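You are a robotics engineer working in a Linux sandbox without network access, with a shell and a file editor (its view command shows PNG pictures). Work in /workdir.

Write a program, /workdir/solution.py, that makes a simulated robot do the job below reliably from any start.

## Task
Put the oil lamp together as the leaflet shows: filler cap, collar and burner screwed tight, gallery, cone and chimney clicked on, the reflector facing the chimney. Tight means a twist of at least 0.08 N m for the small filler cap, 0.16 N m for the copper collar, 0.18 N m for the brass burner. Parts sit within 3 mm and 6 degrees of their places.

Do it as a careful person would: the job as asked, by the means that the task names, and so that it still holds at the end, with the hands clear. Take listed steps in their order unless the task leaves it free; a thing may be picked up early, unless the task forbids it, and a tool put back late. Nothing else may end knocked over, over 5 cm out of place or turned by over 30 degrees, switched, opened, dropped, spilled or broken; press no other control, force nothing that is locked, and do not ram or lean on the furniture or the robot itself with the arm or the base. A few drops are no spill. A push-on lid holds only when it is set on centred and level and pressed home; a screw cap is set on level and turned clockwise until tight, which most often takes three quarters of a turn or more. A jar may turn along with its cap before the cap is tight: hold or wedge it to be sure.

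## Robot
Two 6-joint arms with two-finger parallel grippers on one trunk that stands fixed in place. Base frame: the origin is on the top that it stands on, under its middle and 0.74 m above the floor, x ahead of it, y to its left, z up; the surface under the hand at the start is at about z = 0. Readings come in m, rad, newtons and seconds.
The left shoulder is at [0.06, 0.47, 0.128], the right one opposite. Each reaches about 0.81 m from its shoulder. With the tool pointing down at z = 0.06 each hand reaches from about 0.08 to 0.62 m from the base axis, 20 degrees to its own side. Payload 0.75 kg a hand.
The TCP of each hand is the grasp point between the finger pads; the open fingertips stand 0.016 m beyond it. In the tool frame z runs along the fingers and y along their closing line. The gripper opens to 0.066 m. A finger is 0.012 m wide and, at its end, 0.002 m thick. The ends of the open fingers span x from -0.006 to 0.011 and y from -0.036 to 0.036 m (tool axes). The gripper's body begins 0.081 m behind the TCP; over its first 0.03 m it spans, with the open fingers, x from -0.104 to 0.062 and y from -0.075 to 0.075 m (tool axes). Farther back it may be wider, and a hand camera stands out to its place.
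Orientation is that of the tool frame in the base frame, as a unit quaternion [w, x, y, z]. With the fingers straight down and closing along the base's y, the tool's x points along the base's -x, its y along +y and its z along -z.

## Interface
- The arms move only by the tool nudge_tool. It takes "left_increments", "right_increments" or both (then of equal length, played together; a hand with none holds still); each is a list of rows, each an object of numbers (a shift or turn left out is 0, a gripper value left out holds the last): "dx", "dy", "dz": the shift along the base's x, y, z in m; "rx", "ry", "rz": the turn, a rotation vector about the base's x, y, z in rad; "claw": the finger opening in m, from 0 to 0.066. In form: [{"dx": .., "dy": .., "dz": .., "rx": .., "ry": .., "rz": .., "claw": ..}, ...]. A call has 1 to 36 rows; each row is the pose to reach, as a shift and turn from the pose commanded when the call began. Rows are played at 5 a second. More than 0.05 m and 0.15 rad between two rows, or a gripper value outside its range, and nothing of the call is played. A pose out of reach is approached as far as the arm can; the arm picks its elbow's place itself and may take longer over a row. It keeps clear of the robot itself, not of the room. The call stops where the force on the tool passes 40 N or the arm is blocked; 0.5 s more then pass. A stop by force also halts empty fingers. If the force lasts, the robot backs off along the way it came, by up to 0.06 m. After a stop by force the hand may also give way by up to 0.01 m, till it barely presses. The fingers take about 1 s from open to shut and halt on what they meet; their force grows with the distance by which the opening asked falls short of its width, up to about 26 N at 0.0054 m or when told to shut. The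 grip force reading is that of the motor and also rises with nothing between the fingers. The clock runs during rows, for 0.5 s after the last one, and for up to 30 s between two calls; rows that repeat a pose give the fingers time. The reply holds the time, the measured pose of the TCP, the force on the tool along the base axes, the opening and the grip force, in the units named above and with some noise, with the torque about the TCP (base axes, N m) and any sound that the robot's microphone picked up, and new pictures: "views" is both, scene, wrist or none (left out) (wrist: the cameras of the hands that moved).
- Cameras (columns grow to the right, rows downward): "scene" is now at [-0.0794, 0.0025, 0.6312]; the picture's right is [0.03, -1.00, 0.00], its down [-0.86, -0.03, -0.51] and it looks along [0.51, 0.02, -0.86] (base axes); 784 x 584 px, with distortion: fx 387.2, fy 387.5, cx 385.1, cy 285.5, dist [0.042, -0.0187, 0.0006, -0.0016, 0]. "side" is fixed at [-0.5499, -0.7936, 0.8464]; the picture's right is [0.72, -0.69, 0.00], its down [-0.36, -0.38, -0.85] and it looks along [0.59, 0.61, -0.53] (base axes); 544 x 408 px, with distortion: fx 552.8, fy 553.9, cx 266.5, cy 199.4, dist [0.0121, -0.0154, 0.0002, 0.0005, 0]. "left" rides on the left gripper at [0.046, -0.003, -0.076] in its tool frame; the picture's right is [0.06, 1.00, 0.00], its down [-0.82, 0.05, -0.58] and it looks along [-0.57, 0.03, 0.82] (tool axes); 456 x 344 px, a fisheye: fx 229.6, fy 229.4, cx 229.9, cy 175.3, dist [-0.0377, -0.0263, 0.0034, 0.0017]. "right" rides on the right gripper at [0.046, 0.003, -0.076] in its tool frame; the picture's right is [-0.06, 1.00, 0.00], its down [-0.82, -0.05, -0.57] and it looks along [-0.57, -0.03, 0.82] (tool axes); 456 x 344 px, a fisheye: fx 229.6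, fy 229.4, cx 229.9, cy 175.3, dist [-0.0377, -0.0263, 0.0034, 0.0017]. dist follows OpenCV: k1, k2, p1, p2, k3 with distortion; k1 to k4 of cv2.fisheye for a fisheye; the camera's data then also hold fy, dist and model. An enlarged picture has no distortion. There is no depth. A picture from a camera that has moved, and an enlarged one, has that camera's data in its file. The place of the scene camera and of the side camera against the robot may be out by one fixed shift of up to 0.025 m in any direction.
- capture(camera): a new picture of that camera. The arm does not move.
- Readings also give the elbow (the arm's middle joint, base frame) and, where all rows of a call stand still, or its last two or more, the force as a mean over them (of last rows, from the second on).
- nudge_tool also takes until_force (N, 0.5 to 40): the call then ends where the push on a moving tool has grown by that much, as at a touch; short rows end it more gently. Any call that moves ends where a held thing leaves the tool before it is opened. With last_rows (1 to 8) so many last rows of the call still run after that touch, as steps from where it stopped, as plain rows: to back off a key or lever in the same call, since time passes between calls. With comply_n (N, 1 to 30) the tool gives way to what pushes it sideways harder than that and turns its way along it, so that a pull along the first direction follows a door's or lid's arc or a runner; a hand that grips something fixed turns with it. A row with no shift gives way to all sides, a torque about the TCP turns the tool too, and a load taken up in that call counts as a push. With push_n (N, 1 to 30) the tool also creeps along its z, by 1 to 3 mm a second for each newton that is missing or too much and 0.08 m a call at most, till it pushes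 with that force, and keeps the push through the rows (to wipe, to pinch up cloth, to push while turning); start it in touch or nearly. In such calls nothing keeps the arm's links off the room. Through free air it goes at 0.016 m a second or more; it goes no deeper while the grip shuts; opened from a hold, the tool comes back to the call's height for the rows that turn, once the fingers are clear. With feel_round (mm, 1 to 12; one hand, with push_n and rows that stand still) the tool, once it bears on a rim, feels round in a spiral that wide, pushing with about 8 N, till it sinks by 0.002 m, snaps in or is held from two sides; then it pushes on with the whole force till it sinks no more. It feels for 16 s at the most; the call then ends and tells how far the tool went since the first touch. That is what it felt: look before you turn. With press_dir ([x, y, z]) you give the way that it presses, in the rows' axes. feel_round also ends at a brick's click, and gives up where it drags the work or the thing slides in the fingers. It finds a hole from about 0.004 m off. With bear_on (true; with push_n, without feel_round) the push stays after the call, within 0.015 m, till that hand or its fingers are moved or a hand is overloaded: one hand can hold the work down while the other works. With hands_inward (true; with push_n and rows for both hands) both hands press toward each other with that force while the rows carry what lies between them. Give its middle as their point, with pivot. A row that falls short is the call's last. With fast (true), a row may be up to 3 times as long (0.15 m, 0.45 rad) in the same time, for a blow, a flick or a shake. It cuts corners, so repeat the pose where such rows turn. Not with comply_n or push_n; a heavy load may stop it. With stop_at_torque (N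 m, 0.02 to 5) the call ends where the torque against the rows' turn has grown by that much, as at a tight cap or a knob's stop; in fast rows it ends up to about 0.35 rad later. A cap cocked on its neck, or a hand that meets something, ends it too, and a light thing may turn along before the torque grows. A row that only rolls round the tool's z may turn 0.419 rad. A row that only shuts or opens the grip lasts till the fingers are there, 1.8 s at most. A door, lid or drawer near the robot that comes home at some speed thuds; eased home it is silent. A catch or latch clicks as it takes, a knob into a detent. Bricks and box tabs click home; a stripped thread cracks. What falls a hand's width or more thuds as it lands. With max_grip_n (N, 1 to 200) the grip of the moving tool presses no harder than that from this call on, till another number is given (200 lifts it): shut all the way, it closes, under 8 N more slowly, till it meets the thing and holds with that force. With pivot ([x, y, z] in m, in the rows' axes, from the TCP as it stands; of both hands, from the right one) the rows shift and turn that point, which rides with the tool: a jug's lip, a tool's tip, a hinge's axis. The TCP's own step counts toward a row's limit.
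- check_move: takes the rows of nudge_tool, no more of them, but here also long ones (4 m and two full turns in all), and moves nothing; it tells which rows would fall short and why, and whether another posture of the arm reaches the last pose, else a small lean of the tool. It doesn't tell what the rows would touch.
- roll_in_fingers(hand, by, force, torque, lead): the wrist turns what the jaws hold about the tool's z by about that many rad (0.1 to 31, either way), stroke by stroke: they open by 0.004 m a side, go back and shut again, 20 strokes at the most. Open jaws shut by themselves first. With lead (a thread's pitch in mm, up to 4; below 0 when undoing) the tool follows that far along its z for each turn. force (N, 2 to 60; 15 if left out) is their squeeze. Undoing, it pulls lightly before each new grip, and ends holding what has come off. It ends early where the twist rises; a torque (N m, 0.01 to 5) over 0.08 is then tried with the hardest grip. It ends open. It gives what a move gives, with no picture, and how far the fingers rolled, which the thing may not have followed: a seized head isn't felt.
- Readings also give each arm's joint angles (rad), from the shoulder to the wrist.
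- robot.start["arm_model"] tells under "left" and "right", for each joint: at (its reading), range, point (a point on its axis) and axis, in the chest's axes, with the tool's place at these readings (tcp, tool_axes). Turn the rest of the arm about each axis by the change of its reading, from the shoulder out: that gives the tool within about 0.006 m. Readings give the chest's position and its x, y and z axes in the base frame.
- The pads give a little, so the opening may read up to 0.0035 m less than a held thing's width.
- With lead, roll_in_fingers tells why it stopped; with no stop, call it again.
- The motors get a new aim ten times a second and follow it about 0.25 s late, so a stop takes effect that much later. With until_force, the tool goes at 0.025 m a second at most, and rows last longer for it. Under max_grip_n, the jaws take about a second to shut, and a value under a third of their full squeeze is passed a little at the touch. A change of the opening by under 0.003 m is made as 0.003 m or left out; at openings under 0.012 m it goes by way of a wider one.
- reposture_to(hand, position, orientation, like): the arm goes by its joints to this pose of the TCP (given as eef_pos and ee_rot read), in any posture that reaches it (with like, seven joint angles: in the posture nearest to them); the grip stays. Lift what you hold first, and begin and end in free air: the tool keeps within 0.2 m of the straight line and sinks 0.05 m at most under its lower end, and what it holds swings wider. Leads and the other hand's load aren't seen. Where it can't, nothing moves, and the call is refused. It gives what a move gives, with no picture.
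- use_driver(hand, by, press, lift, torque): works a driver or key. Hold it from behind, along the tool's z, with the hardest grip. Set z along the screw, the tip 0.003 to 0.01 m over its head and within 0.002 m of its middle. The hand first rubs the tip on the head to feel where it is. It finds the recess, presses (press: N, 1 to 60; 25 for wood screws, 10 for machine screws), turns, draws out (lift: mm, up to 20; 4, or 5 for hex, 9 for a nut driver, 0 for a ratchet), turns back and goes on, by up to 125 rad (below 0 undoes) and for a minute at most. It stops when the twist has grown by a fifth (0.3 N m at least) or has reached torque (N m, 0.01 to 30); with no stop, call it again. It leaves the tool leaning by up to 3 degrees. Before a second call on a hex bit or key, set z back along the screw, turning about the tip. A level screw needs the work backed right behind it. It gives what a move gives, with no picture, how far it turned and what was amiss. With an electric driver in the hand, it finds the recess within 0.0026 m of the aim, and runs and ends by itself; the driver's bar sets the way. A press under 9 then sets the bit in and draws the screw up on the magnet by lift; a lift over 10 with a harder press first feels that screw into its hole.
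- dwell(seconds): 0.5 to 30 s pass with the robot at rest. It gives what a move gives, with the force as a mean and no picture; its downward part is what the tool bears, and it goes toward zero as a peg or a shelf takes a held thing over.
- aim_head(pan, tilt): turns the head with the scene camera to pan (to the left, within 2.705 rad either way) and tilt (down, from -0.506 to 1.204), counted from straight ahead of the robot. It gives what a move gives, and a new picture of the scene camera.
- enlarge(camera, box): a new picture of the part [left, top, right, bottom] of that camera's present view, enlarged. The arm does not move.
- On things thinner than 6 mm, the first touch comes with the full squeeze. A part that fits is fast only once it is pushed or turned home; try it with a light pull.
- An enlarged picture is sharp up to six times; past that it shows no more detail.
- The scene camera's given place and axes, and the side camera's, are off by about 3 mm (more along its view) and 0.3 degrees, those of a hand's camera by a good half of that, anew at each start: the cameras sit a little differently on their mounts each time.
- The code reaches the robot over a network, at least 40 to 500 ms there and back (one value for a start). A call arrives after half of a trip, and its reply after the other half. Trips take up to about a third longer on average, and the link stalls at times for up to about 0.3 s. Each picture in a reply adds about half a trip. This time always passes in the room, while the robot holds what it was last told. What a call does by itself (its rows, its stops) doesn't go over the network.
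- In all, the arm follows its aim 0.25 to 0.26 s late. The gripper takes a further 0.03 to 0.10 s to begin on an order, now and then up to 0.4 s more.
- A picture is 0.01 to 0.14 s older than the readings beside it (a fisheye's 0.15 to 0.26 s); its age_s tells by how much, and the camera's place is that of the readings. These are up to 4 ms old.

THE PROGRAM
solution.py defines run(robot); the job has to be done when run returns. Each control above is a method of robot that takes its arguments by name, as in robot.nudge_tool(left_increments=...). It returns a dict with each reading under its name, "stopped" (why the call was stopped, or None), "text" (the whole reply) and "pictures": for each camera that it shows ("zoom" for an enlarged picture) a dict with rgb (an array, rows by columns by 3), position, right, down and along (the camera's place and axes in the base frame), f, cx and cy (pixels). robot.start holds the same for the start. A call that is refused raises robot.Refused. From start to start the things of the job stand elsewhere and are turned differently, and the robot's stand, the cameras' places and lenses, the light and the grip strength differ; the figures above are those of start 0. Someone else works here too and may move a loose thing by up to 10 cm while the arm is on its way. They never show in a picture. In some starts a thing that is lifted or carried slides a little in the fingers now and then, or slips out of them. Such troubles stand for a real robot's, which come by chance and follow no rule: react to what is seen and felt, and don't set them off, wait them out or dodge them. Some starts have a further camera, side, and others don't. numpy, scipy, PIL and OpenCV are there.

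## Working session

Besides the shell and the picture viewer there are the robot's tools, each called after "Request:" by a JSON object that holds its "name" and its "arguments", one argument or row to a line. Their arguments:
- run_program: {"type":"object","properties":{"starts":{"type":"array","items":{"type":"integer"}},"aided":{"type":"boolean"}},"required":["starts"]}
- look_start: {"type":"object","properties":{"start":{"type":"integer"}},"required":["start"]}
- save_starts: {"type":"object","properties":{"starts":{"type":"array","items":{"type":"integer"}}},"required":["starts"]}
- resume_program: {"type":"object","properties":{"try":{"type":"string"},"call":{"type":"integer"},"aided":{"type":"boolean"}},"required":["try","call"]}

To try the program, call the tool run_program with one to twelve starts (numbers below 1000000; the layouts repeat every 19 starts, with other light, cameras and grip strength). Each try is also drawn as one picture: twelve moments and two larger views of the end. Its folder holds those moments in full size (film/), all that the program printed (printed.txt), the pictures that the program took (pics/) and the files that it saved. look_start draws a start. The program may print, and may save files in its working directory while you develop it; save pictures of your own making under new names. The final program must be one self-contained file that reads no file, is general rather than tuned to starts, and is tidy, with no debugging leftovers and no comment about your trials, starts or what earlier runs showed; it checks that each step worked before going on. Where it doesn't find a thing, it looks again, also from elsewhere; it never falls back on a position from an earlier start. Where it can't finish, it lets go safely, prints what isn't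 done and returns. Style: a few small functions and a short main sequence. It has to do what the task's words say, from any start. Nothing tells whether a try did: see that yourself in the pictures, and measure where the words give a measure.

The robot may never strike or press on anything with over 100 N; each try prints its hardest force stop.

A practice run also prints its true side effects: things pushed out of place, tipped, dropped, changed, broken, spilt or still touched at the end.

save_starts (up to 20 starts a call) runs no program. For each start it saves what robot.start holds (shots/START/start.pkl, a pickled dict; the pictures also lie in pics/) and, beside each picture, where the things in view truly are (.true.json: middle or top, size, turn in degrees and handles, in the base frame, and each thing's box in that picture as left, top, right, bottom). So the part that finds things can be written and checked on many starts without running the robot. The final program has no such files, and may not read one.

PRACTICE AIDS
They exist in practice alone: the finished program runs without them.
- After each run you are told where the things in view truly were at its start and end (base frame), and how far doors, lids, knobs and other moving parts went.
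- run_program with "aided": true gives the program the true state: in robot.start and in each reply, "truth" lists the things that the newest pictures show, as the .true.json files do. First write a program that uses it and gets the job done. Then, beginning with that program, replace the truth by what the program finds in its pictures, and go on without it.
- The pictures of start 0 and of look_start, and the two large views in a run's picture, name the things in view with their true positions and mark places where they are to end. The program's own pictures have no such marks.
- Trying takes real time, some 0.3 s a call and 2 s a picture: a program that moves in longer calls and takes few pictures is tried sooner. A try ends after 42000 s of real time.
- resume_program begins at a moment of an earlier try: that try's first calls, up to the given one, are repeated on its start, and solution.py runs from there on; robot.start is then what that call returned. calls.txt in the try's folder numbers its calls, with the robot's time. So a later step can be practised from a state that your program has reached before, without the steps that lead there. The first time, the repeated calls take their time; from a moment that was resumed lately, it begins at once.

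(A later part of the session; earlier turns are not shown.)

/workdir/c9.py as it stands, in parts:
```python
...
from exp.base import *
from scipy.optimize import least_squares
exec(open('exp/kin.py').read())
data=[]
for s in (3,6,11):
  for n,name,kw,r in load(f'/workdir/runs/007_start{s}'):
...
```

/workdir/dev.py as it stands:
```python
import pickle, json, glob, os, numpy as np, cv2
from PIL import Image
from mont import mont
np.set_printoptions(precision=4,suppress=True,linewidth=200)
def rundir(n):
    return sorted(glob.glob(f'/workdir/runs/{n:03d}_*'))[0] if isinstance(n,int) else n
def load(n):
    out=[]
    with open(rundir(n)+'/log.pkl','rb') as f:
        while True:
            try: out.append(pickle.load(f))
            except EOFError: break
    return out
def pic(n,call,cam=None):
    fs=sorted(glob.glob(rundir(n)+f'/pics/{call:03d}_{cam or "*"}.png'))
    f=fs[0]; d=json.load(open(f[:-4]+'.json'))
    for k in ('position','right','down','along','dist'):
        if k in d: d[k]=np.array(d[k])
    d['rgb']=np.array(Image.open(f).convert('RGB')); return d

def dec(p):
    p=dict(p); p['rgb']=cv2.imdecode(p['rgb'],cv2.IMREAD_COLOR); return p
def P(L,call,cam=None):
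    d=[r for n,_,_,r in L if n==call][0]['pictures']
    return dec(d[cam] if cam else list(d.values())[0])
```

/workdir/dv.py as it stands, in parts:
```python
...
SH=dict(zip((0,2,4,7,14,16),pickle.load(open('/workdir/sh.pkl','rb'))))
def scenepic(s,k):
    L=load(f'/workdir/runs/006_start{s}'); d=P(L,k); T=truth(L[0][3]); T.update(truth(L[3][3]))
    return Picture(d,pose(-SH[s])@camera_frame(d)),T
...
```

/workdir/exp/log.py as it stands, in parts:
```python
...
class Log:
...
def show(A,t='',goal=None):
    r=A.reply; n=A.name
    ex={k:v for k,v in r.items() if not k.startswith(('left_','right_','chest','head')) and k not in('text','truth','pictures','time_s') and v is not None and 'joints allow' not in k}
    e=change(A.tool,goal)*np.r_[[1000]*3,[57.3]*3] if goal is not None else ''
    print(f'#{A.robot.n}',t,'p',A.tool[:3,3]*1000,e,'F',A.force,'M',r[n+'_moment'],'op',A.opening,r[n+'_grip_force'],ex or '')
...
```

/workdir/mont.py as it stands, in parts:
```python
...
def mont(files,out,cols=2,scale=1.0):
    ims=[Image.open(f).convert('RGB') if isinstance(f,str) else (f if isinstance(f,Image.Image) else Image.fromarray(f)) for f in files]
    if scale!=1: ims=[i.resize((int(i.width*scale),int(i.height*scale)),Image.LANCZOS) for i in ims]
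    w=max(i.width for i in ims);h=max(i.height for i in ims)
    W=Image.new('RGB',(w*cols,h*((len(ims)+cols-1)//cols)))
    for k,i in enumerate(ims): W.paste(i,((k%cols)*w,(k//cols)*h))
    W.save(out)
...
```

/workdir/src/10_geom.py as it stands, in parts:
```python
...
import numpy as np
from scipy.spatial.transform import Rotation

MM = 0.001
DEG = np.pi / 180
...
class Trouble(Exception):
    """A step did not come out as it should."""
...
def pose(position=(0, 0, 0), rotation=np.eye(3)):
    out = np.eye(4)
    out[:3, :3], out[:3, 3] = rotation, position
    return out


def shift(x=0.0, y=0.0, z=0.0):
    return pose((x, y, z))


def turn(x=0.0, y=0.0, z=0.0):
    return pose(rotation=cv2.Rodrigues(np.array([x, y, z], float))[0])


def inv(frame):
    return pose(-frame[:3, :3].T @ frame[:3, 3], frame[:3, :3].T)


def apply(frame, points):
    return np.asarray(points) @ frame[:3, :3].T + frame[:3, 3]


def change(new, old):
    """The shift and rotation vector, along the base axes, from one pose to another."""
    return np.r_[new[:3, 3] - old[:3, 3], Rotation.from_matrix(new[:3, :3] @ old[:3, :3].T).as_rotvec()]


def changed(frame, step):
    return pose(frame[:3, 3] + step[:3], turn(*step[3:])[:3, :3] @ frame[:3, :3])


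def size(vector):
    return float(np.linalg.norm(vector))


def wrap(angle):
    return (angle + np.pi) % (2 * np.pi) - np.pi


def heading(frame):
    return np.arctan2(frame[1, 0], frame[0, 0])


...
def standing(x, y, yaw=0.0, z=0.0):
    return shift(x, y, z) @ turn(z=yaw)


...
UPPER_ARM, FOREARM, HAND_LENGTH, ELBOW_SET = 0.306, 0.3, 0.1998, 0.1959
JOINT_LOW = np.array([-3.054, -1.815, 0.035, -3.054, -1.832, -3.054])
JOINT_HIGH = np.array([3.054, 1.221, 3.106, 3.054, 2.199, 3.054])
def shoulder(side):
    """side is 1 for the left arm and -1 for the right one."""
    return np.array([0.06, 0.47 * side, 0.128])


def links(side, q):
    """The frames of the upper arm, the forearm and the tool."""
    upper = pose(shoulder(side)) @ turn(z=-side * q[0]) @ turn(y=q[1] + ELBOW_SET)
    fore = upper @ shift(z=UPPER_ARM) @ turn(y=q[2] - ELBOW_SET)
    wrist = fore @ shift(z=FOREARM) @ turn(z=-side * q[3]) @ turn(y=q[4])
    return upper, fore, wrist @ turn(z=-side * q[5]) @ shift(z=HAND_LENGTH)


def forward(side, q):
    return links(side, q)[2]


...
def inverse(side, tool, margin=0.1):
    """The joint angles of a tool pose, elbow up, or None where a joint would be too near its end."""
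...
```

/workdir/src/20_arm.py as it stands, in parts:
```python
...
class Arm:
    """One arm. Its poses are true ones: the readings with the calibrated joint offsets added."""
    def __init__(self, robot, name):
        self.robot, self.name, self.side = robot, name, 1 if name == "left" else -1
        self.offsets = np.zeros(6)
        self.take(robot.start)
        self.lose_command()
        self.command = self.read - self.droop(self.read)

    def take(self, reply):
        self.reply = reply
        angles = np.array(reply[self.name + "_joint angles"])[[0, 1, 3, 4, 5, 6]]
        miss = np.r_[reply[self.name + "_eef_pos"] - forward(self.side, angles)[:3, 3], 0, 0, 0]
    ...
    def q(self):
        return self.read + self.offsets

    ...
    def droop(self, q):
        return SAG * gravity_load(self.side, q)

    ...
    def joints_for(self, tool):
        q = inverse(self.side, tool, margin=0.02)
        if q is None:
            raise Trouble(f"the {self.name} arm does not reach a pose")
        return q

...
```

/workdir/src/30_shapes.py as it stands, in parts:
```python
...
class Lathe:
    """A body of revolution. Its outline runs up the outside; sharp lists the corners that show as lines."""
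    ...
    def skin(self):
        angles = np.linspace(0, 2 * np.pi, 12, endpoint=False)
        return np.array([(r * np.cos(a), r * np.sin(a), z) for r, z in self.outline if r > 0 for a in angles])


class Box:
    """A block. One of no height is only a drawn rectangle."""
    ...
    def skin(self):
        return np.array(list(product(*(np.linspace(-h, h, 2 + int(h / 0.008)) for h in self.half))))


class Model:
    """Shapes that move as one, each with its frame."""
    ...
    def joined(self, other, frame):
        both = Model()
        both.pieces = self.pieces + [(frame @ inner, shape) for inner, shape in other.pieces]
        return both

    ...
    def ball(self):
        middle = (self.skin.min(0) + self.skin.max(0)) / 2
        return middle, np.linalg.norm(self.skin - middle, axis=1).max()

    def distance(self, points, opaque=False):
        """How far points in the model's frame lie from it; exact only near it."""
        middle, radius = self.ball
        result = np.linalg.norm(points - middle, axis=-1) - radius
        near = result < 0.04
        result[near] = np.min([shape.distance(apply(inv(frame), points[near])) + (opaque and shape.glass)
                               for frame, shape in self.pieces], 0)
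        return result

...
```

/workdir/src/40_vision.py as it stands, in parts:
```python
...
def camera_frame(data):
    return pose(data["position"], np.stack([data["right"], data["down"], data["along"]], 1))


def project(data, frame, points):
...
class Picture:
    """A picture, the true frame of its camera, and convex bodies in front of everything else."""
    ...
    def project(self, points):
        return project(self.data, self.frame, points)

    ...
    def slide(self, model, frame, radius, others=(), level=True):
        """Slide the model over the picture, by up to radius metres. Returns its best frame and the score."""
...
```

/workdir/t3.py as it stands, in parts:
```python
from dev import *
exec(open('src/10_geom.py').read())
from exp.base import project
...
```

```bash
cd /workdir; cat > d3.py <<'E'
from dv import *
ims=[]
for s in SH:
    p,T=scenepic(s,3)
    lg=np.log(cv2.GaussianBlur(p.data['rgb'].astype(np.float32),(0,0),1)+8); u=lg[...,0]-lg[...,2]
    X,Y=np.meshgrid(np.arange(.05,.42,.01),np.arange(-.3,.3,.01)); q=p.project(np.stack([X,Y,0*X],-1).reshape(-1,3)).astype(int)
    med=np.median(u[q[:,1],q[:,0]]); print(s,med,np.median(p.data['rgb'][q[:,1],q[:,0]],0),np.percentile(u[q[:,1],q[:,0]]-med,[2,16,70]))
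    im=cv2.applyColorMap(np.clip((u-med+.1)/.5*255,0,255).astype(np.uint8),cv2.COLORMAP_TURBO)[...,::-1]
    ims.append(im[130:560,60:740])
mont(ims,'v/a.png',3,.72)
E
python d3.py
```

```text
0 -0.23019361 [114. 132. 144.] [-0.04 -0.03  0.01]
2 -0.2104826 [105. 119. 130.] [-0.03 -0.02  0.01]
4 -0.17672873 [ 95. 105. 114.] [-0.03 -0.02  0.02]
7 -0.15059733 [119.  134.5 138. ] [-0.03 -0.02  0.01]
14 -0.22968912 [ 93. 108. 118.] [-0.03 -0.02  0.01]
16 -0.19268227 [108. 122. 132.] [-0.02 -0.01  0.01]
```

View /workdir/v/a.png

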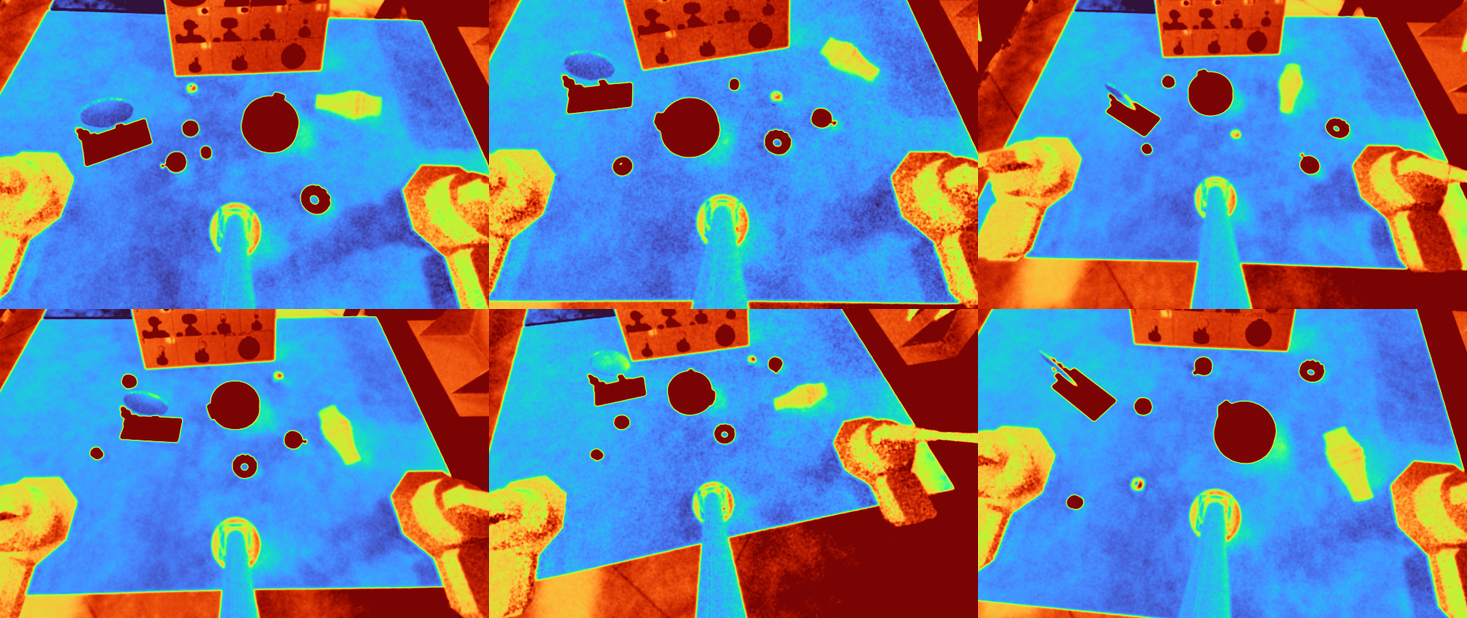

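```bash
cd /workdir; cat > src/35_models.py <<'E'


# ---------------------------------------------------------------- the things

FILLER = shift(-0.0504, -0.0141)
MODELS = {
    "fount": Model(
        Lathe([(0, 0), (69, 0), (69, 2.8), (66.6, 2.8), (66.6, 38.3), (62.5, 46.9), (15, 53), (15, 66), (11, 66),
               (11, 10), (0, 10)], {2, 5, 7, 8}),
        Lathe([(0, 48), (8, 48), (8, 64), (5.9, 64), (5.9, 49), (0, 49)], {2, 3}, FILLER),
        Box((-12.9, 12.9), (62, 78.3), (4, 45.6)), Box((-8.8, 8.8), (70, 75.3), (45.6, 45.6))),
    "cap": Model(Lathe([(0, 0), (11.8, 0), (12.5, 1.2), (12.5, 19), (11.1, 20.4), (0, 20.4)], {4})),
    "collar": Model(Lathe([(0, 0), (19, 0), (20, 1.4), (20, 12.3), (19.1, 13.3), (13, 13.3), (13, 25.2), (12.2, 26),
                           (8.5, 26), (8.5, 1), (0, 1)], {4, 5, 7, 8})),
    "wick": Model(Lathe([(0, 0), (5, 0), (5, 52), (6.6, 52), (7.9, 54), (7.9, 67), (11, 67), (11, 69), (6.5, 69),
                         (6.5, 94), (5, 95.5), (5, 101), (0, 101)], {3, 7, 8, 11})),
    "burner": Model(Lathe([(0, 0), (18, 0), (21.8, 4.7), (21.8, 22), (21.2, 23), (10.9, 23), (10.9, 32), (10, 33),
                           (7.15, 33), (7.15, 1), (0, 1)], {4, 5, 7, 8})),
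    "gallery": Model(Lathe([(11.5, 0.1), (11.6, 0), (29.6, 0), (29.6, 8.7), (26.9, 8.7), (26.9, 2.5), (11.5, 2.5),
                            (11.5, 0)], {3, 4, 6})),
    "cone": Model(Lathe([(0, 0), (16, 0), (16, 19.5), (14.4, 25), (10.3, 29), (7, 31), (6.4, 31), (6.4, 1), (0, 1)],
                        {6})),
    "chimney": Model(Lathe([(0, 0), (24.6, 0), (25, 8), (25.5, 16), (28.2, 24), (31.1, 32), (34.3, 40), (36, 48),
                            (36.9, 56), (35.8, 66), (33.1, 78), (28.3, 92), (23.5, 108), (20.1, 128), (19.8, 150),
                            (0, 150)], {1, 14}, glass=True)),
    "reflector": Model(
        Box((-7.9, 7.9), (-1.8, 1.8), (0, 110)),
        Lathe([(0, 1.1), (18, 2.2), (35, 5.2), (49.9, 9.5), (49.9, 10.3), (0, 3)], {3, 4},
              shift(z=0.1345) @ turn(x=np.pi / 2))),
    "holder": Model(Box((-77.5, 77.5), (-36, 36), (0, 5)), Box((-60.3, -32), (-14, 14), (5, 45)),
                    Box((10.6, 45.2), (-13.4, 13.4), (5, 31))),
    "leaflet": Model(Box((-212, 212), (0, 304), (-3, 0), turn(x=60 * DEG)), Box((-212, 212), (0, 190), (0, 3)),
                     Box((-212, 212), (120, 190), (0, 200))),
}
IN_HOLDER = {"wick": shift(-0.0462, 0, 0.005), "reflector": shift(0.0279, 0, 0.005)}

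MAST = Model(Lathe([(0, 0), (45, 0), (45, 50), (36, 50), (36, 120), (0, 120)]),
             Lathe([(0, 0), (30, 0), (30, 500), (0, 500)], at=shift(z=0.1) @ turn(y=-17.5 * DEG)))
PLINTH = Model(Lathe([(0, 0), (110, 0), (110, 20), (80, 80), (60, 80), (60, 160), (0, 160)]),
               Box((-220, 0), (-55, 55), (0, 75)))
UPPER_LINK = Model(Box((-65, 30), (-45, 45), (-20, 330)))
FORE_LINK = Model(Box((-32, 32), (-40, 40), (-30, 325)))
PALM = Model(Box((-30, 30), (-76, 76), (-95, -70)), Box((36, 60), (-12, 12), (-88, -64)),
             Box((-110, -30), (-32, 32), (-135, -88)), Box((-32, 25), (-36, 36), (-200, -95)))
WHOLE_HAND = PALM.joined(Model(Box((-31, 31), (-64, 64), (-70, 16))), np.eye(4))
TIP = 0.016


def finger(opening, way):
    """Points on one finger, in the tool's frame."""
    points = []
    for z in (16, 9, 0, -10, -21, -33, -45, -58, -70):
        back = min((16 - z) / 61, 1)
        points += [(x * (6 + 25 * back), way * (opening / MM / 2 + y * (2 + 28 * back)), z)
                   for x in (-1, -0.5, 0, 0.5, 1) for y in (0, 1)]
    return np.array(points) * MM
E
cat > src/50_room.py <<'E'


# ---------------------------------------------------------------- moving among the things

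SAFE = 0.015


def facing_down(x, y, z, yaw):
    return standing(x, y, yaw, z) @ turn(y=np.pi)


class Room:
    """Where everything is believed to be, and ways through it for the arms."""

    def __init__(self, robot):
        self.robot = robot
        self.arms = [Arm(robot, "left"), Arm(robot, "right")]
        self.places = {}                 # frames of the things that stand or lie on their own
        self.mounted = {}                # frames, in the fount's, of the parts that are on the lamp
        self.lamp = MODELS["fount"]
        self.random = np.random.default_rng(0)

    def model(self, name):
        return self.lamp if name == "fount" else MODELS[name]

    def other(self, arm):
        return self.arms[arm is self.arms[0]]

    def things(self, *without):
        return [(self.model(name), frame) for name, frame in self.places.items() if name not in without]

    def robot_parts(self, arms):
        parts = [(MAST, np.eye(4))] + [(PLINTH, pose(shoulder(side) * [1, 1, 0])) for side in (1, -1)]
        for arm in arms:
            parts += zip((UPPER_LINK, FORE_LINK, WHOLE_HAND), links(arm.side, arm.q))
        return parts

    def clearance(self, arm, postures, without=(), opening=None, load=None, table=True):
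        """The least gap, up to 0.04 m, round the arm and its load in each posture."""
        frames = np.array([links(arm.side, q) for q in postures])
        opening = arm.opening if opening is None else opening
        hand = [PALM.skin, finger(opening, 1), finger(opening, -1)]
        if load or arm.load:
            name, held = load or arm.load
            hand.append(apply(held, self.model(name).skin))
        spine = np.linspace([0, 0, 0], [0, 0, FOREARM], 11)
        hand, fore, upper = (np.einsum("kij,nj->kni", frames[:, link, :3, :3], points) + frames[:, link, None, :3, 3]
                             for link, points in ((2, np.concatenate(hand)), (1, spine), (0, spine[5:])))
        gaps = [np.full(len(frames), 0.04), fore[..., 2].min(1) - 0.045]
        gaps.append(hand[..., 2].min(1) if table else hand[:, :len(PALM.skin), 2].min(1))
        other = self.other(arm)
        carried = [(self.model(other.load[0]), other.tool @ other.load[1])] if other.load else []
        limbs = np.concatenate([fore, upper], 1)
        for model, frame in self.things(*without) + self.robot_parts([other]) + carried:
            gaps.append(model.distance(apply(inv(frame), hand)).min(1))
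            if model is not PLINTH:
                gaps.append(model.distance(apply(inv(frame), limbs), 0.09).min(1) - 0.045)
        own = np.einsum("kji,knj->kni", frames[:, 0, :3, :3], hand - frames[:, 0, None, :3, 3])
        return np.min(gaps + [UPPER_LINK.distance(own).min(1)], 0)

    def way_is_free(self, arm, start, end, margins):
        """Whether the straight way between two postures keeps clear; margins are those of its two ends."""
        travel = np.abs(end - start) @ [0.55, 0.55, 0.45, 0.2, 0.22, 0.12]
        shares = np.linspace(0, 1, int(travel / 0.02) + 3)
        needed = np.minimum(SAFE, np.minimum(margins[0] + 0.06 * travel * shares, margins[1] + 0.06 * travel * (1 - shares)))
        postures = start + shares[:, None] * (end - start)
        return all((self.clearance(arm, postures[some]) >= needed[some]).all() for some in (slice(2, None, 5), slice(1, -1)))

    def route(self, arm, goal):
        """Postures by way of which the arm gets to the goal posture."""
        ends = [arm.q, goal]
        margins = np.minimum(self.clearance(arm, ends) - 0.003, SAFE)
        if self.way_is_free(arm, *ends, margins):
            return [goal]
        nodes = list(ends)
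        for q, rise in product(ends, (0.04, 0.09, 0.16, 0.24)):
            nodes.append(inverse(arm.side, shift(z=rise) @ forward(arm.side, q)))
        for _ in range(4):
            for share in self.random.uniform(0, 1, 14):
                q = ends[0] + share * (ends[1] - ends[0]) + self.random.normal(0, [0.25, 0.25, 0.25, 0.1, 0.2, 0.1])
                q[1] -= self.random.uniform(0, 0.6)
                nodes.append(np.clip(q, JOINT_LOW + [0.2, 0.8, 0.3, 0.2, 2.2, 0.1], JOINT_HIGH - 0.15))
            nodes = ends + [q for q in nodes[2:] if q is not None and self.clearance(arm, [q])[0] > SAFE]
            way = self.shortest_way(arm, nodes, np.r_[margins, [SAFE] * (len(nodes) - 2)])
            if way:
                return way
        raise Trouble(f"there is no free way for the {arm.name} arm")

    def shortest_way(self, arm, nodes, margins):
        tools = np.array([forward(arm.side, q)[:3, 3] for q in nodes])
        lengths, checked = cdist(tools, tools) + 0.1 * cdist(nodes, nodes) + 0.03, set()
        for _ in range(60):
            before = dijkstra(lengths, indices=0, return_predecessors=True)[1]
            if before[1] < 0:
                return None
            chain = [1]
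            while chain[0]:
                chain.insert(0, before[chain[0]])
            for a, b in zip(chain, chain[1:]):
                if (a, b) not in checked and not self.way_is_free(arm, nodes[a], nodes[b], margins[[a, b]]):
                    lengths[a, b] = lengths[b, a] = 0
                    break
                checked.add((a, b))
            else:
                return [nodes[k] for k in chain[1:]]
        return None

    def move(self, arm, tool, claw=None):
        arm.travel(self.route(arm, arm.joints_for(tool)), claw=claw)

    def park(self, *arms):
        """Take the hands out of the work and out of the head camera's view."""
        for arm in arms or self.arms:
            home = facing_down(0.26, 0.52 * arm.side, 0.29, 0.25 * arm.side)
            if size(change(arm.tool, home)) > 0.08:
                self.move(arm, home)
E
cat > src/60_survey.py <<'E'


# ---------------------------------------------------------------- finding the things

def disc(radius):
    return [(radius * np.cos(a), radius * np.sin(a)) for a in np.linspace(0, 2 * np.pi, 24)]


def rectangle(xs, ys):
    return [(xs[0], ys[0]), (xs[1], ys[0]), (xs[1], ys[1]), (xs[0], ys[1])]


CHIMNEY_OUTLINE = [(z / MM - 75, way * r / MM) for way in (1, -1)
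                   for r, z in MODELS["chimney"].pieces[0][1].outline[1:-1][::way]]
CHIMNEY_LYING = shift(z=0.0325) @ turn(y=100 * DEG) @ shift(z=-0.075)
# colour, outline from above (mm), the height of that outline, and the turns worth trying
LOOKS = {
    "fount": ("red", disc(70), 0.03, [0]),
    "leaflet": ("any", rectangle((-214, 214), (0, 40)), 0.0, range(-150, -29, 3)),
    "holder": ("warm", rectangle((-80, 80), (-38, 38)), 0.008, range(0, 180, 5)),
    "chimney": ("pale", CHIMNEY_OUTLINE, 0.033, range(0, 360, 6)),
    "gallery": ("warm", disc(30), 0.006, [0]),
    "burner": ("warm", disc(24), 0.014, [0]),
    "collar": ("warm", disc(21), 0.01, [0]),
    "cone": ("pale", disc(16), 0.015, [0]),
    "cap": ("warm", disc(14), 0.01, [0]),
}
ON_TABLE = np.array([0.01, 0.01, 0.0004, 0.003, 0.003, 0.2])
MAP_CELL = 2.5 * MM
MAP = np.stack(np.meshgrid(np.arange(-0.2, 0.85, MAP_CELL), np.arange(-0.7, 0.7, MAP_CELL)), -1)


def warmth(picture):
    colour = np.log(picture.image + 8)
    return colour[..., 0] - colour[..., 2], colour[..., 0] - colour[..., 1]


def colour_masks(picture):
    """Where the picture is redder than the table, by kinds of colour."""
    over_blue, over_green = warmth(picture)
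    values = over_blue[(picture.free > 0) & (picture.image.mean(2) > 45)]
    table = np.median(values[values < np.percentile(values, 5) + 0.18])
    lift = over_blue - table
    red = (lift > 0.6) & (over_green > 0.8 * over_blue)
    masks = {"any": lift > 0.11, "red": red, "warm": (lift > 0.42) & ~red, "pale": (lift > 0.09) & (lift < 0.42)}
    return {kind: (mask & (picture.free > 0)).astype(np.float32) for kind, mask in masks.items()}


def silhouette(picture, model, frame):
    mask = np.zeros(picture.free.shape, np.uint8)
    for inner, shape in model.pieces:
        rings = picture.project(apply(frame @ inner, shape.skin()))
        slices = [rings[k:k + 24] for k in range(0, len(rings) - 12, 12)] if isinstance(shape, Lathe) else [rings]
        for points in slices:
            cv2.fillConvexPoly(mask, cv2.convexHull(np.clip(points, -3e3, 3e3).round().astype(np.int32)), 1)
    return mask


def likely_places(picture, mask, name, count=3):
    """Frames on the table at which the mask looks most like this thing, the best first."""
    _, outline, height, turns = LOOKS[name]
    spots = picture.project(np.dstack([MAP, np.full(MAP.shape[:2], height)])).astype(np.float32)
    from_above, scores = cv2.remap(mask, spots, None, cv2.INTER_LINEAR), []
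    half = int(np.linalg.norm(outline, axis=1).max() * MM / MAP_CELL) + 7
    for degrees in turns:
        inside = np.zeros((2 * half + 1,) * 2, np.float32)
        corners = np.array(outline) @ turn(z=degrees * DEG)[:2, :2].T * MM / MAP_CELL + half
        cv2.fillPoly(inside, [corners.round().astype(np.int32)], 1)
        around = cv2.dilate(inside, cv2.getStructuringElement(cv2.MORPH_ELLIPSE, (11, 11))) - inside
        scores.append(cv2.filter2D(from_above, -1, inside / inside.sum() - around / around.sum(),
                                   borderType=cv2.BORDER_CONSTANT))
    best, which, found = np.max(scores, 0), np.argmax(scores, 0), []
    while len(found) < count and best.max() > 0.25:
        cell = np.unravel_index(best.argmax(), best.shape)
        found.append(standing(*MAP[cell], turns[which[cell]] * DEG))
        best[np.linalg.norm(MAP - MAP[cell], axis=2) < 0.03] = 0
    return found


def colour_agrees(picture, name, frame):
    """Whether the model covers its own colour; copper is redder than brass."""
    inside = (silhouette(picture, MODELS[name], frame) & picture.free) > 0
    if not inside.any():
        return False
    over_blue, over_green = (np.median(channel[inside]) for channel in warmth(picture))
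    coppery = over_green > 0.55 * over_blue
    return (colour_masks(picture)[LOOKS[name][0]][inside].mean() > 0.4
            and (name not in ("cap", "collar", "burner", "gallery") or coppery == (name == "collar")))


class Eyes:
    """The cameras. Pass an arm for that hand's camera, or None for the head's."""

    def __init__(self, room):
        self.room, self.robot = room, room.robot
        self.head = self.robot.start["pictures"]["scene"]
        self.head_frame = camera_frame(self.head)

    def develop(self, arm, data):
        if arm:
            fingers = [apply(arm.tool, finger(arm.opening, way)) for way in (1, -1)]
            return Picture(data, arm.tool @ arm.mount, fingers)
        parts = self.room.robot_parts([]) + [part for arm in self.room.arms for part in
                                             zip((UPPER_LINK, FORE_LINK, PALM), links(arm.side, arm.q))]
        bodies = [apply(frame @ inner, shape.skin()) for model, frame in parts for inner, shape in model.pieces]
        bodies += [apply(arm.tool, finger(arm.opening, way)) for arm in self.room.arms for way in (1, -1)]
        return Picture(data, self.head_frame, bodies)

    def overview(self, arm=None):
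        camera = arm.name if arm else "scene"
        return self.develop(arm, self.robot.capture(camera=camera)["pictures"][camera])

    def close_up(self, arm, point, radius):
        """An enlarged picture of the ball round this point."""
        lens, frame = (arm.lens, arm.tool @ arm.mount) if arm else (self.head, self.head_frame)
        rim = project(lens, frame, point + radius * np.concatenate([frame[:3, :3].T, -frame[:3, :3].T]))
        whole = np.array(lens["rgb"].shape[1::-1])
        aspect = np.ones(2) if arm else whole / whole[1]
        half = np.minimum(max(np.ptp(rim, axis=0).max() / 2, 40 if arm else 49) * aspect, whole / 2)
        middle = np.clip((rim.min(0) + rim.max(0)) / 2, half, whole - half)
        box = np.r_[middle - half, middle + half].round().astype(int).tolist()
        return self.develop(arm, self.robot.enlarge(camera=arm.name if arm else "scene", box=box)["pictures"]["zoom"])

    def examine(self, arm, name, spot, doubt=ON_TABLE):
        """Look closely at a likely place. Returns the fit of the thing and the picture, or None."""
        model = self.room.model(name)
        turns = {"fount": range(0, 360, 6), "holder": (-4, 0, 4, 176, 180, 184), "chimney": (-5, 0, 5)}.get(name, [0])
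        guesses = [spot @ turn(z=k * DEG) @ (CHIMNEY_LYING if name == "chimney" else np.eye(4)) for k in turns]
        picture = self.close_up(arm, apply(guesses[0], model.ball[0]), model.ball[1] + 0.02)
        others = [(MODELS["reflector"], self.room.places["reflector"])] if "reflector" in self.room.places else []
        guess = max((picture.slide(model, frame, 0.012, others) for frame in guesses), key=lambda tried: tried[1])[0]
        fit = Fit(model, [picture], guess, doubt, others)
        note(name, fit.match, colour_agrees(picture, name, fit.frame), fit.frame[:3, 3])
        return (fit, picture) if fit.match > 0.45 and colour_agrees(picture, name, fit.frame) else None

    def search(self, names, arm=None):
        """Find these things in one camera's view and note their places. Returns those that it does not show."""
        room, picture = self.room, self.overview(arm)
        masks = colour_masks(picture)
        for name in names:
            room.places.pop(name, None)
        for name in (name for name in LOOKS if name in names):
            known = sum((silhouette(picture, *thing) for thing in room.things("reflector")), 0 * picture.free)
            mask = masks[LOOKS[name][0]] * (cv2.dilate(known, np.ones((5, 5))) == 0)
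            for spot in likely_places(picture, mask, name):
                if name == "leaflet":
                    room.places[name] = spot
                elif seen := self.examine(arm, name, spot):
                    room.places[name] = seen[0].frame
                if name in room.places:
                    break
            if name == "holder" and name in room.places:
                room.places.update({part: room.places[name] @ IN_HOLDER[part] for part in room.in_holder})
        return [name for name in names if name not in room.places]
E
cat > src/65_calib.py <<'E'


# ---------------------------------------------------------------- calibration

OFFSET_DOUBT = np.array([1.3, 0.6, 0.7, 1.6, 2.5, 3.5]) * DEG
MOUNT_DOUBT = np.r_[[2 * MM] * 3, [0.25 * DEG] * 3]
HEAD_DOUBT = np.r_[[0.015] * 3, [0.3 * DEG] * 3]
FREE = np.r_[[0.03] * 3, [0.1] * 3]


def viewpoint(arm, target, azimuth, tilt, roll, distance, aside=13 * DEG):
    """The tool pose from which the hand's camera sees the target, clear of the fingers."""
    axes = (turn(z=azimuth) @ turn(y=np.pi - tilt) @ turn(z=roll))[:3, :3]
    return pose(target - axes @ (arm.mount[:3, 3] + distance * np.array([-np.sin(aside), 0, np.cos(aside)])), axes)


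def varied_views(room, arm, count):
    """Postures, as unlike one another as may be, that look at the fount."""
    target, postures = apply(room.places["fount"], [0, 0, 0.04]), []
    outward = np.arctan2(*(target - shoulder(arm.side))[1::-1])
    for azimuth, tilt, roll, distance in room.random.uniform([-1.9, 0, -2.6, 0.19], [1.9, 0.9, 2.6, 0.3], (500, 4)):
        q = inverse(arm.side, viewpoint(arm, target, outward + azimuth, tilt, roll, distance), margin=0.15)
        if q is not None and forward(arm.side, q)[2, 3] > 0.13 and abs(q[3]) < 1.1 and len(postures) < 70:
            postures.append(q)
    postures = np.array(postures).reshape(-1, 6)
    postures = postures[room.clearance(arm, postures) > 0.039] if len(postures) else postures
    if len(postures) < count:
        raise Trouble(f"the {arm.name} hand cannot look at the fount")
    spread = cdist(*[postures * [3, 2, 2, 1.3, 1.3, 0.5]] * 2)
    chosen = [np.argmin(np.abs(postures[:, 3]) + np.abs(postures[:, 5]))]
    while len(chosen) < count:
        chosen.append(spread[chosen].min(0).argmax())
    return postures[chosen[:1] + sorted(chosen[1:], key=lambda k: postures[k, 5])]


class Calibration:
    """Finds the joint offsets and the cameras' true mounts that make all views of the fount agree."""

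    def __init__(self, room, eyes):
        self.room, self.eyes, self.sightings = room, eyes, []
        self.mounts, self.head = {arm: arm.mount for arm in room.arms}, eyes.head_frame
        fount = room.places["fount"]
        self.values = np.r_[np.zeros(30), fount[:2, 3], heading(fount)]

    def add(self, arm, fit, picture):
        noise = np.diag(np.r_[[0.5 * MM] * 3, [0.15 * DEG] * 3] ** 2) if arm else 0
        weight = np.linalg.cholesky(np.linalg.inv(np.linalg.inv(fit.information + np.diag(FREE ** -2)) + noise)).T
        self.sightings.append((arm, arm and arm.read, inv(picture.frame) @ fit.frame, weight))
        self.values = least_squares(self.misses, self.values, x_scale=0.01, loss="soft_l1", f_scale=2.0).x
        for each in self.room.arms:
            each.offsets, each.mount = self.of_arm(self.values, each)
        self.eyes.head_frame = changed(self.head, self.values[24:30])
        self.room.places["fount"] = standing(*self.values[30:])

    def of_arm(self, values, arm):
        own = values[:12] if arm.side > 0 else values[12:24]
        return own[:6], changed(self.mounts[arm], own[6:])

    def misses(self, values):
        misses = [values[:30] / np.r_[OFFSET_DOUBT, MOUNT_DOUBT, OFFSET_DOUBT, MOUNT_DOUBT, HEAD_DOUBT]]
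        for arm, read, seen, weight in self.sightings:
            if arm:
                offsets, mount = self.of_arm(values, arm)
                camera = forward(arm.side, read + offsets) @ mount
            else:
                camera = changed(self.head, values[24:30])
            misses.append(weight @ change(camera @ seen, standing(*values[30:])))
        return np.concatenate(misses)


def sight_fount(room, eyes, arm, first):
    """Fit the fount in the hand's picture; at first it may be far from where it is expected."""
    guess, model = room.places["fount"], room.lamp
    picture = eyes.close_up(arm, apply(guess, [0, 0, 0.035]), 0.125 if first else 0.095)
    fits = []
    for angle in (-0.12, 0, 0.12) if first else (0,):
        start = picture.slide(model, guess @ turn(z=angle), 0.06 if first else 0.025, level=False)[0]
        fits.append(Fit(model, [picture], guess, FREE, room.things("fount", "leaflet"), start, (14, 11, 8, 6, 4, 3, 3)))
    fit = max(fits, key=lambda fit: fit.match)
    note("fount view", fit.match, change(fit.frame, guess) * [1e3, 1e3, 1e3, 57, 57, 57])
    return (fit, picture) if fit.match > 0.55 else None


def calibrate(room, eyes):
    room.park()
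    picture = eyes.overview()
    spots = likely_places(picture, colour_masks(picture)["red"], "fount", 1)
    seen = spots and eyes.examine(None, "fount", spots[0], np.r_[FREE[:3], ON_TABLE[3:]])
    if not seen:
        raise Trouble("the fount is not to be seen")
    room.places["fount"] = seen[0].frame
    calibration = Calibration(room, eyes)
    calibration.add(None, *seen)
    eyes.search(["leaflet", "holder"])
    for arm in room.arms:
        views = 0
        for q in varied_views(room, arm, 7):
            arm.travel(room.route(arm, q))
            if seen := sight_fount(room, eyes, arm, views == 0):
                calibration.add(arm, *seen)
                views += 1
        room.park(arm)
        if views < 5:
            raise Trouble(f"the {arm.name} hand's camera does not find the fount")
    note("misses", calibration.misses(calibration.values)[30:].reshape(-1, 6).std(1), calibration.values[:30] * 1e3)
E
python - <<'E'
import re
def sub(f,a,b):
    s=open(f).read(); assert a in s,(f,a); open(f,'w').write(s.replace(a,b))
sub('src/10_geom.py','from scipy.spatial.transform import Rotation','from scipy.optimize import least_squares\nfrom scipy.sparse.csgraph import dijkstra\nfrom scipy.spatial.distance import cdist\nfrom scipy.spatial.transform import Rotation')
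sub('src/30_shapes.py','def distance(self, points, opaque=False):\n        """How far points in the model\'s frame lie from it; exact only near it."""','def distance(self, points, within=0.04, opaque=False):\n        """How far points in the model\'s frame lie from it; farther off than within, it may tell too little."""')
sub('src/30_shapes.py','''        near = result < 0.04
        result[near] = np.min([shape.distance(apply(inv(frame), points[near])) + (opaque and shape.glass)
                               for frame, shape in self.pieces], 0)''','''        near = result < within
        if near.any():
            result[near] = np.min([shape.distance(apply(inv(frame), points[near])) + (opaque and shape.glass)
                                   for frame, shape in self.pieces], 0)''')
sub('src/20_arm.py','''        self.command = self.read - self.droop(self.read)
''','''        self.command = self.read - self.droop(self.read)
        self.lens = robot.start["pictures"][name]
        self.mount = inv(self.tool) @ camera_frame(self.lens)
        self.load = None                 # the name of the held thing and its frame in the tool's
''')
sub('src/50_room.py','''        self.lamp = MODELS["fount"]
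''','''        self.lamp = MODELS["fount"]
        self.in_holder = set(IN_HOLDER)
''')
E
cat > exp/note.py <<'E'


def note(*a): print('  .',*[round(float(x),3) if isinstance(x,(float,np.floating)) else x for x in a])
E
cat > exp/e10.py <<'E'
import time
def cmp(robot,room):
    robot.capture(camera='scene')
    for n,f in room.places.items():
        if n in robot.T:
            t=robot.T[n]; c={'fount':(0,.0047,0),'leaflet':(0,.093,0),'chimney':(0,0,.075),'reflector':(0,-.0045,.09)}.get(n,(0,0,0))
            print(n,(apply(f,c)[:2]-t['centre'][:2])*1000,round(wrap(heading(f)-t['yaw']*DEG)/DEG,1) if n in('fount','leaflet','holder') else '',end='; ')
    print()
def run(robot):
    robot=Log(robot); room=Room(robot); eyes=Eyes(room); t=time.process_time()
    calibrate(room,eyes); print('cpu',time.process_time()-t)
    print('missing',eyes.search(list(LOOKS))); cmp(robot,room); print('cpu',time.process_time()-t)
E
cat > mk.sh <<'E'
cat src/*.py exp/note.py exp/log.py exp/$1.py > solution.py; python -m py_compile solution.py
E
sh mk.sh e10; echo "def note(*a): print('  .',*[round(float(x),3) if isinstance(x,(float,np.floating)) else x for x in a])" >> dv.py
```

```text
(no output)
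```

Request:
{"name": "run_program", "arguments": {
  "starts": [11],
  "aided": true
}}

```text
start 11: the program crashed; ended at 9 s after 4 calls; force stops 0; side effects: none; picture: runs/020_start11/film.png
truly, at the start (base frame, m): lamp fount middle [0.26, -0.036, 0.033], turned -40.0 degrees; lamp wick middle [0.281, 0.294, 0.056], turned -90.0 degrees; tin reflector middle [0.274, 0.22, 0.097], turned -90.0 degrees; small filler cap middle [0.129, 0.054, 0.01], turned -78.0 degrees; copper collar middle [0.181, 0.237, 0.013], turned 47.0 degrees; brass burner middle [0.249, -0.224, 0.017], turned 128.0 degrees; pronged gallery middle [0.126, -0.332, 0.007], turned -157.0 degrees; flame cone middle [0.113, -0.089, 0.016], turned 127.0 degrees; glass chimney middle [0.408, -0.323, 0.031], turned -92.0 degrees; leaflet middle [0.565, 0.062, 0.133], turned -71.0 degrees; wick holder middle [0.281, 0.248, 0.023], turned -90.0 degrees
truly, at the end (base frame, m): lamp fount middle [0.26, -0.036, 0.033], turned -40.0 degrees; lamp wick middle [0.281, 0.294, 0.056], turned -90.0 degrees; tin reflector middle [0.274, 0.22, 0.097], turned -90.0 degrees; small filler cap middle [0.129, 0.054, 0.01], turned -78.0 degrees; copper collar middle [0.181, 0.237, 0.013], turned 47.0 degrees; brass burner middle [0.249, -0.224, 0.017], turned 128.0 degrees; pronged gallery middle [0.126, -0.332, 0.007], turned -157.0 degrees; flame cone middle [0.113, -0.089, 0.016], turned 127.0 degrees; glass chimney middle [0.408, -0.323, 0.031], turned -92.0 degrees; wick holder middle [0.281, 0.248, 0.023], turned -90.0 degrees
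  . fount 0.287 True [0.75 0.27 0.  ]
Traceback (most recent call last):
  File "solution.py", line 1033, in run
    calibrate(room,eyes); print('cpu',time.process_time()-t)
    ~~~~~~~~~^^^^^^^^^^^
  File "solution.py", line 935, in calibrate
    raise Trouble("the fount is not to be seen")
<run_path>.Trouble: the fount is not to be seen
```

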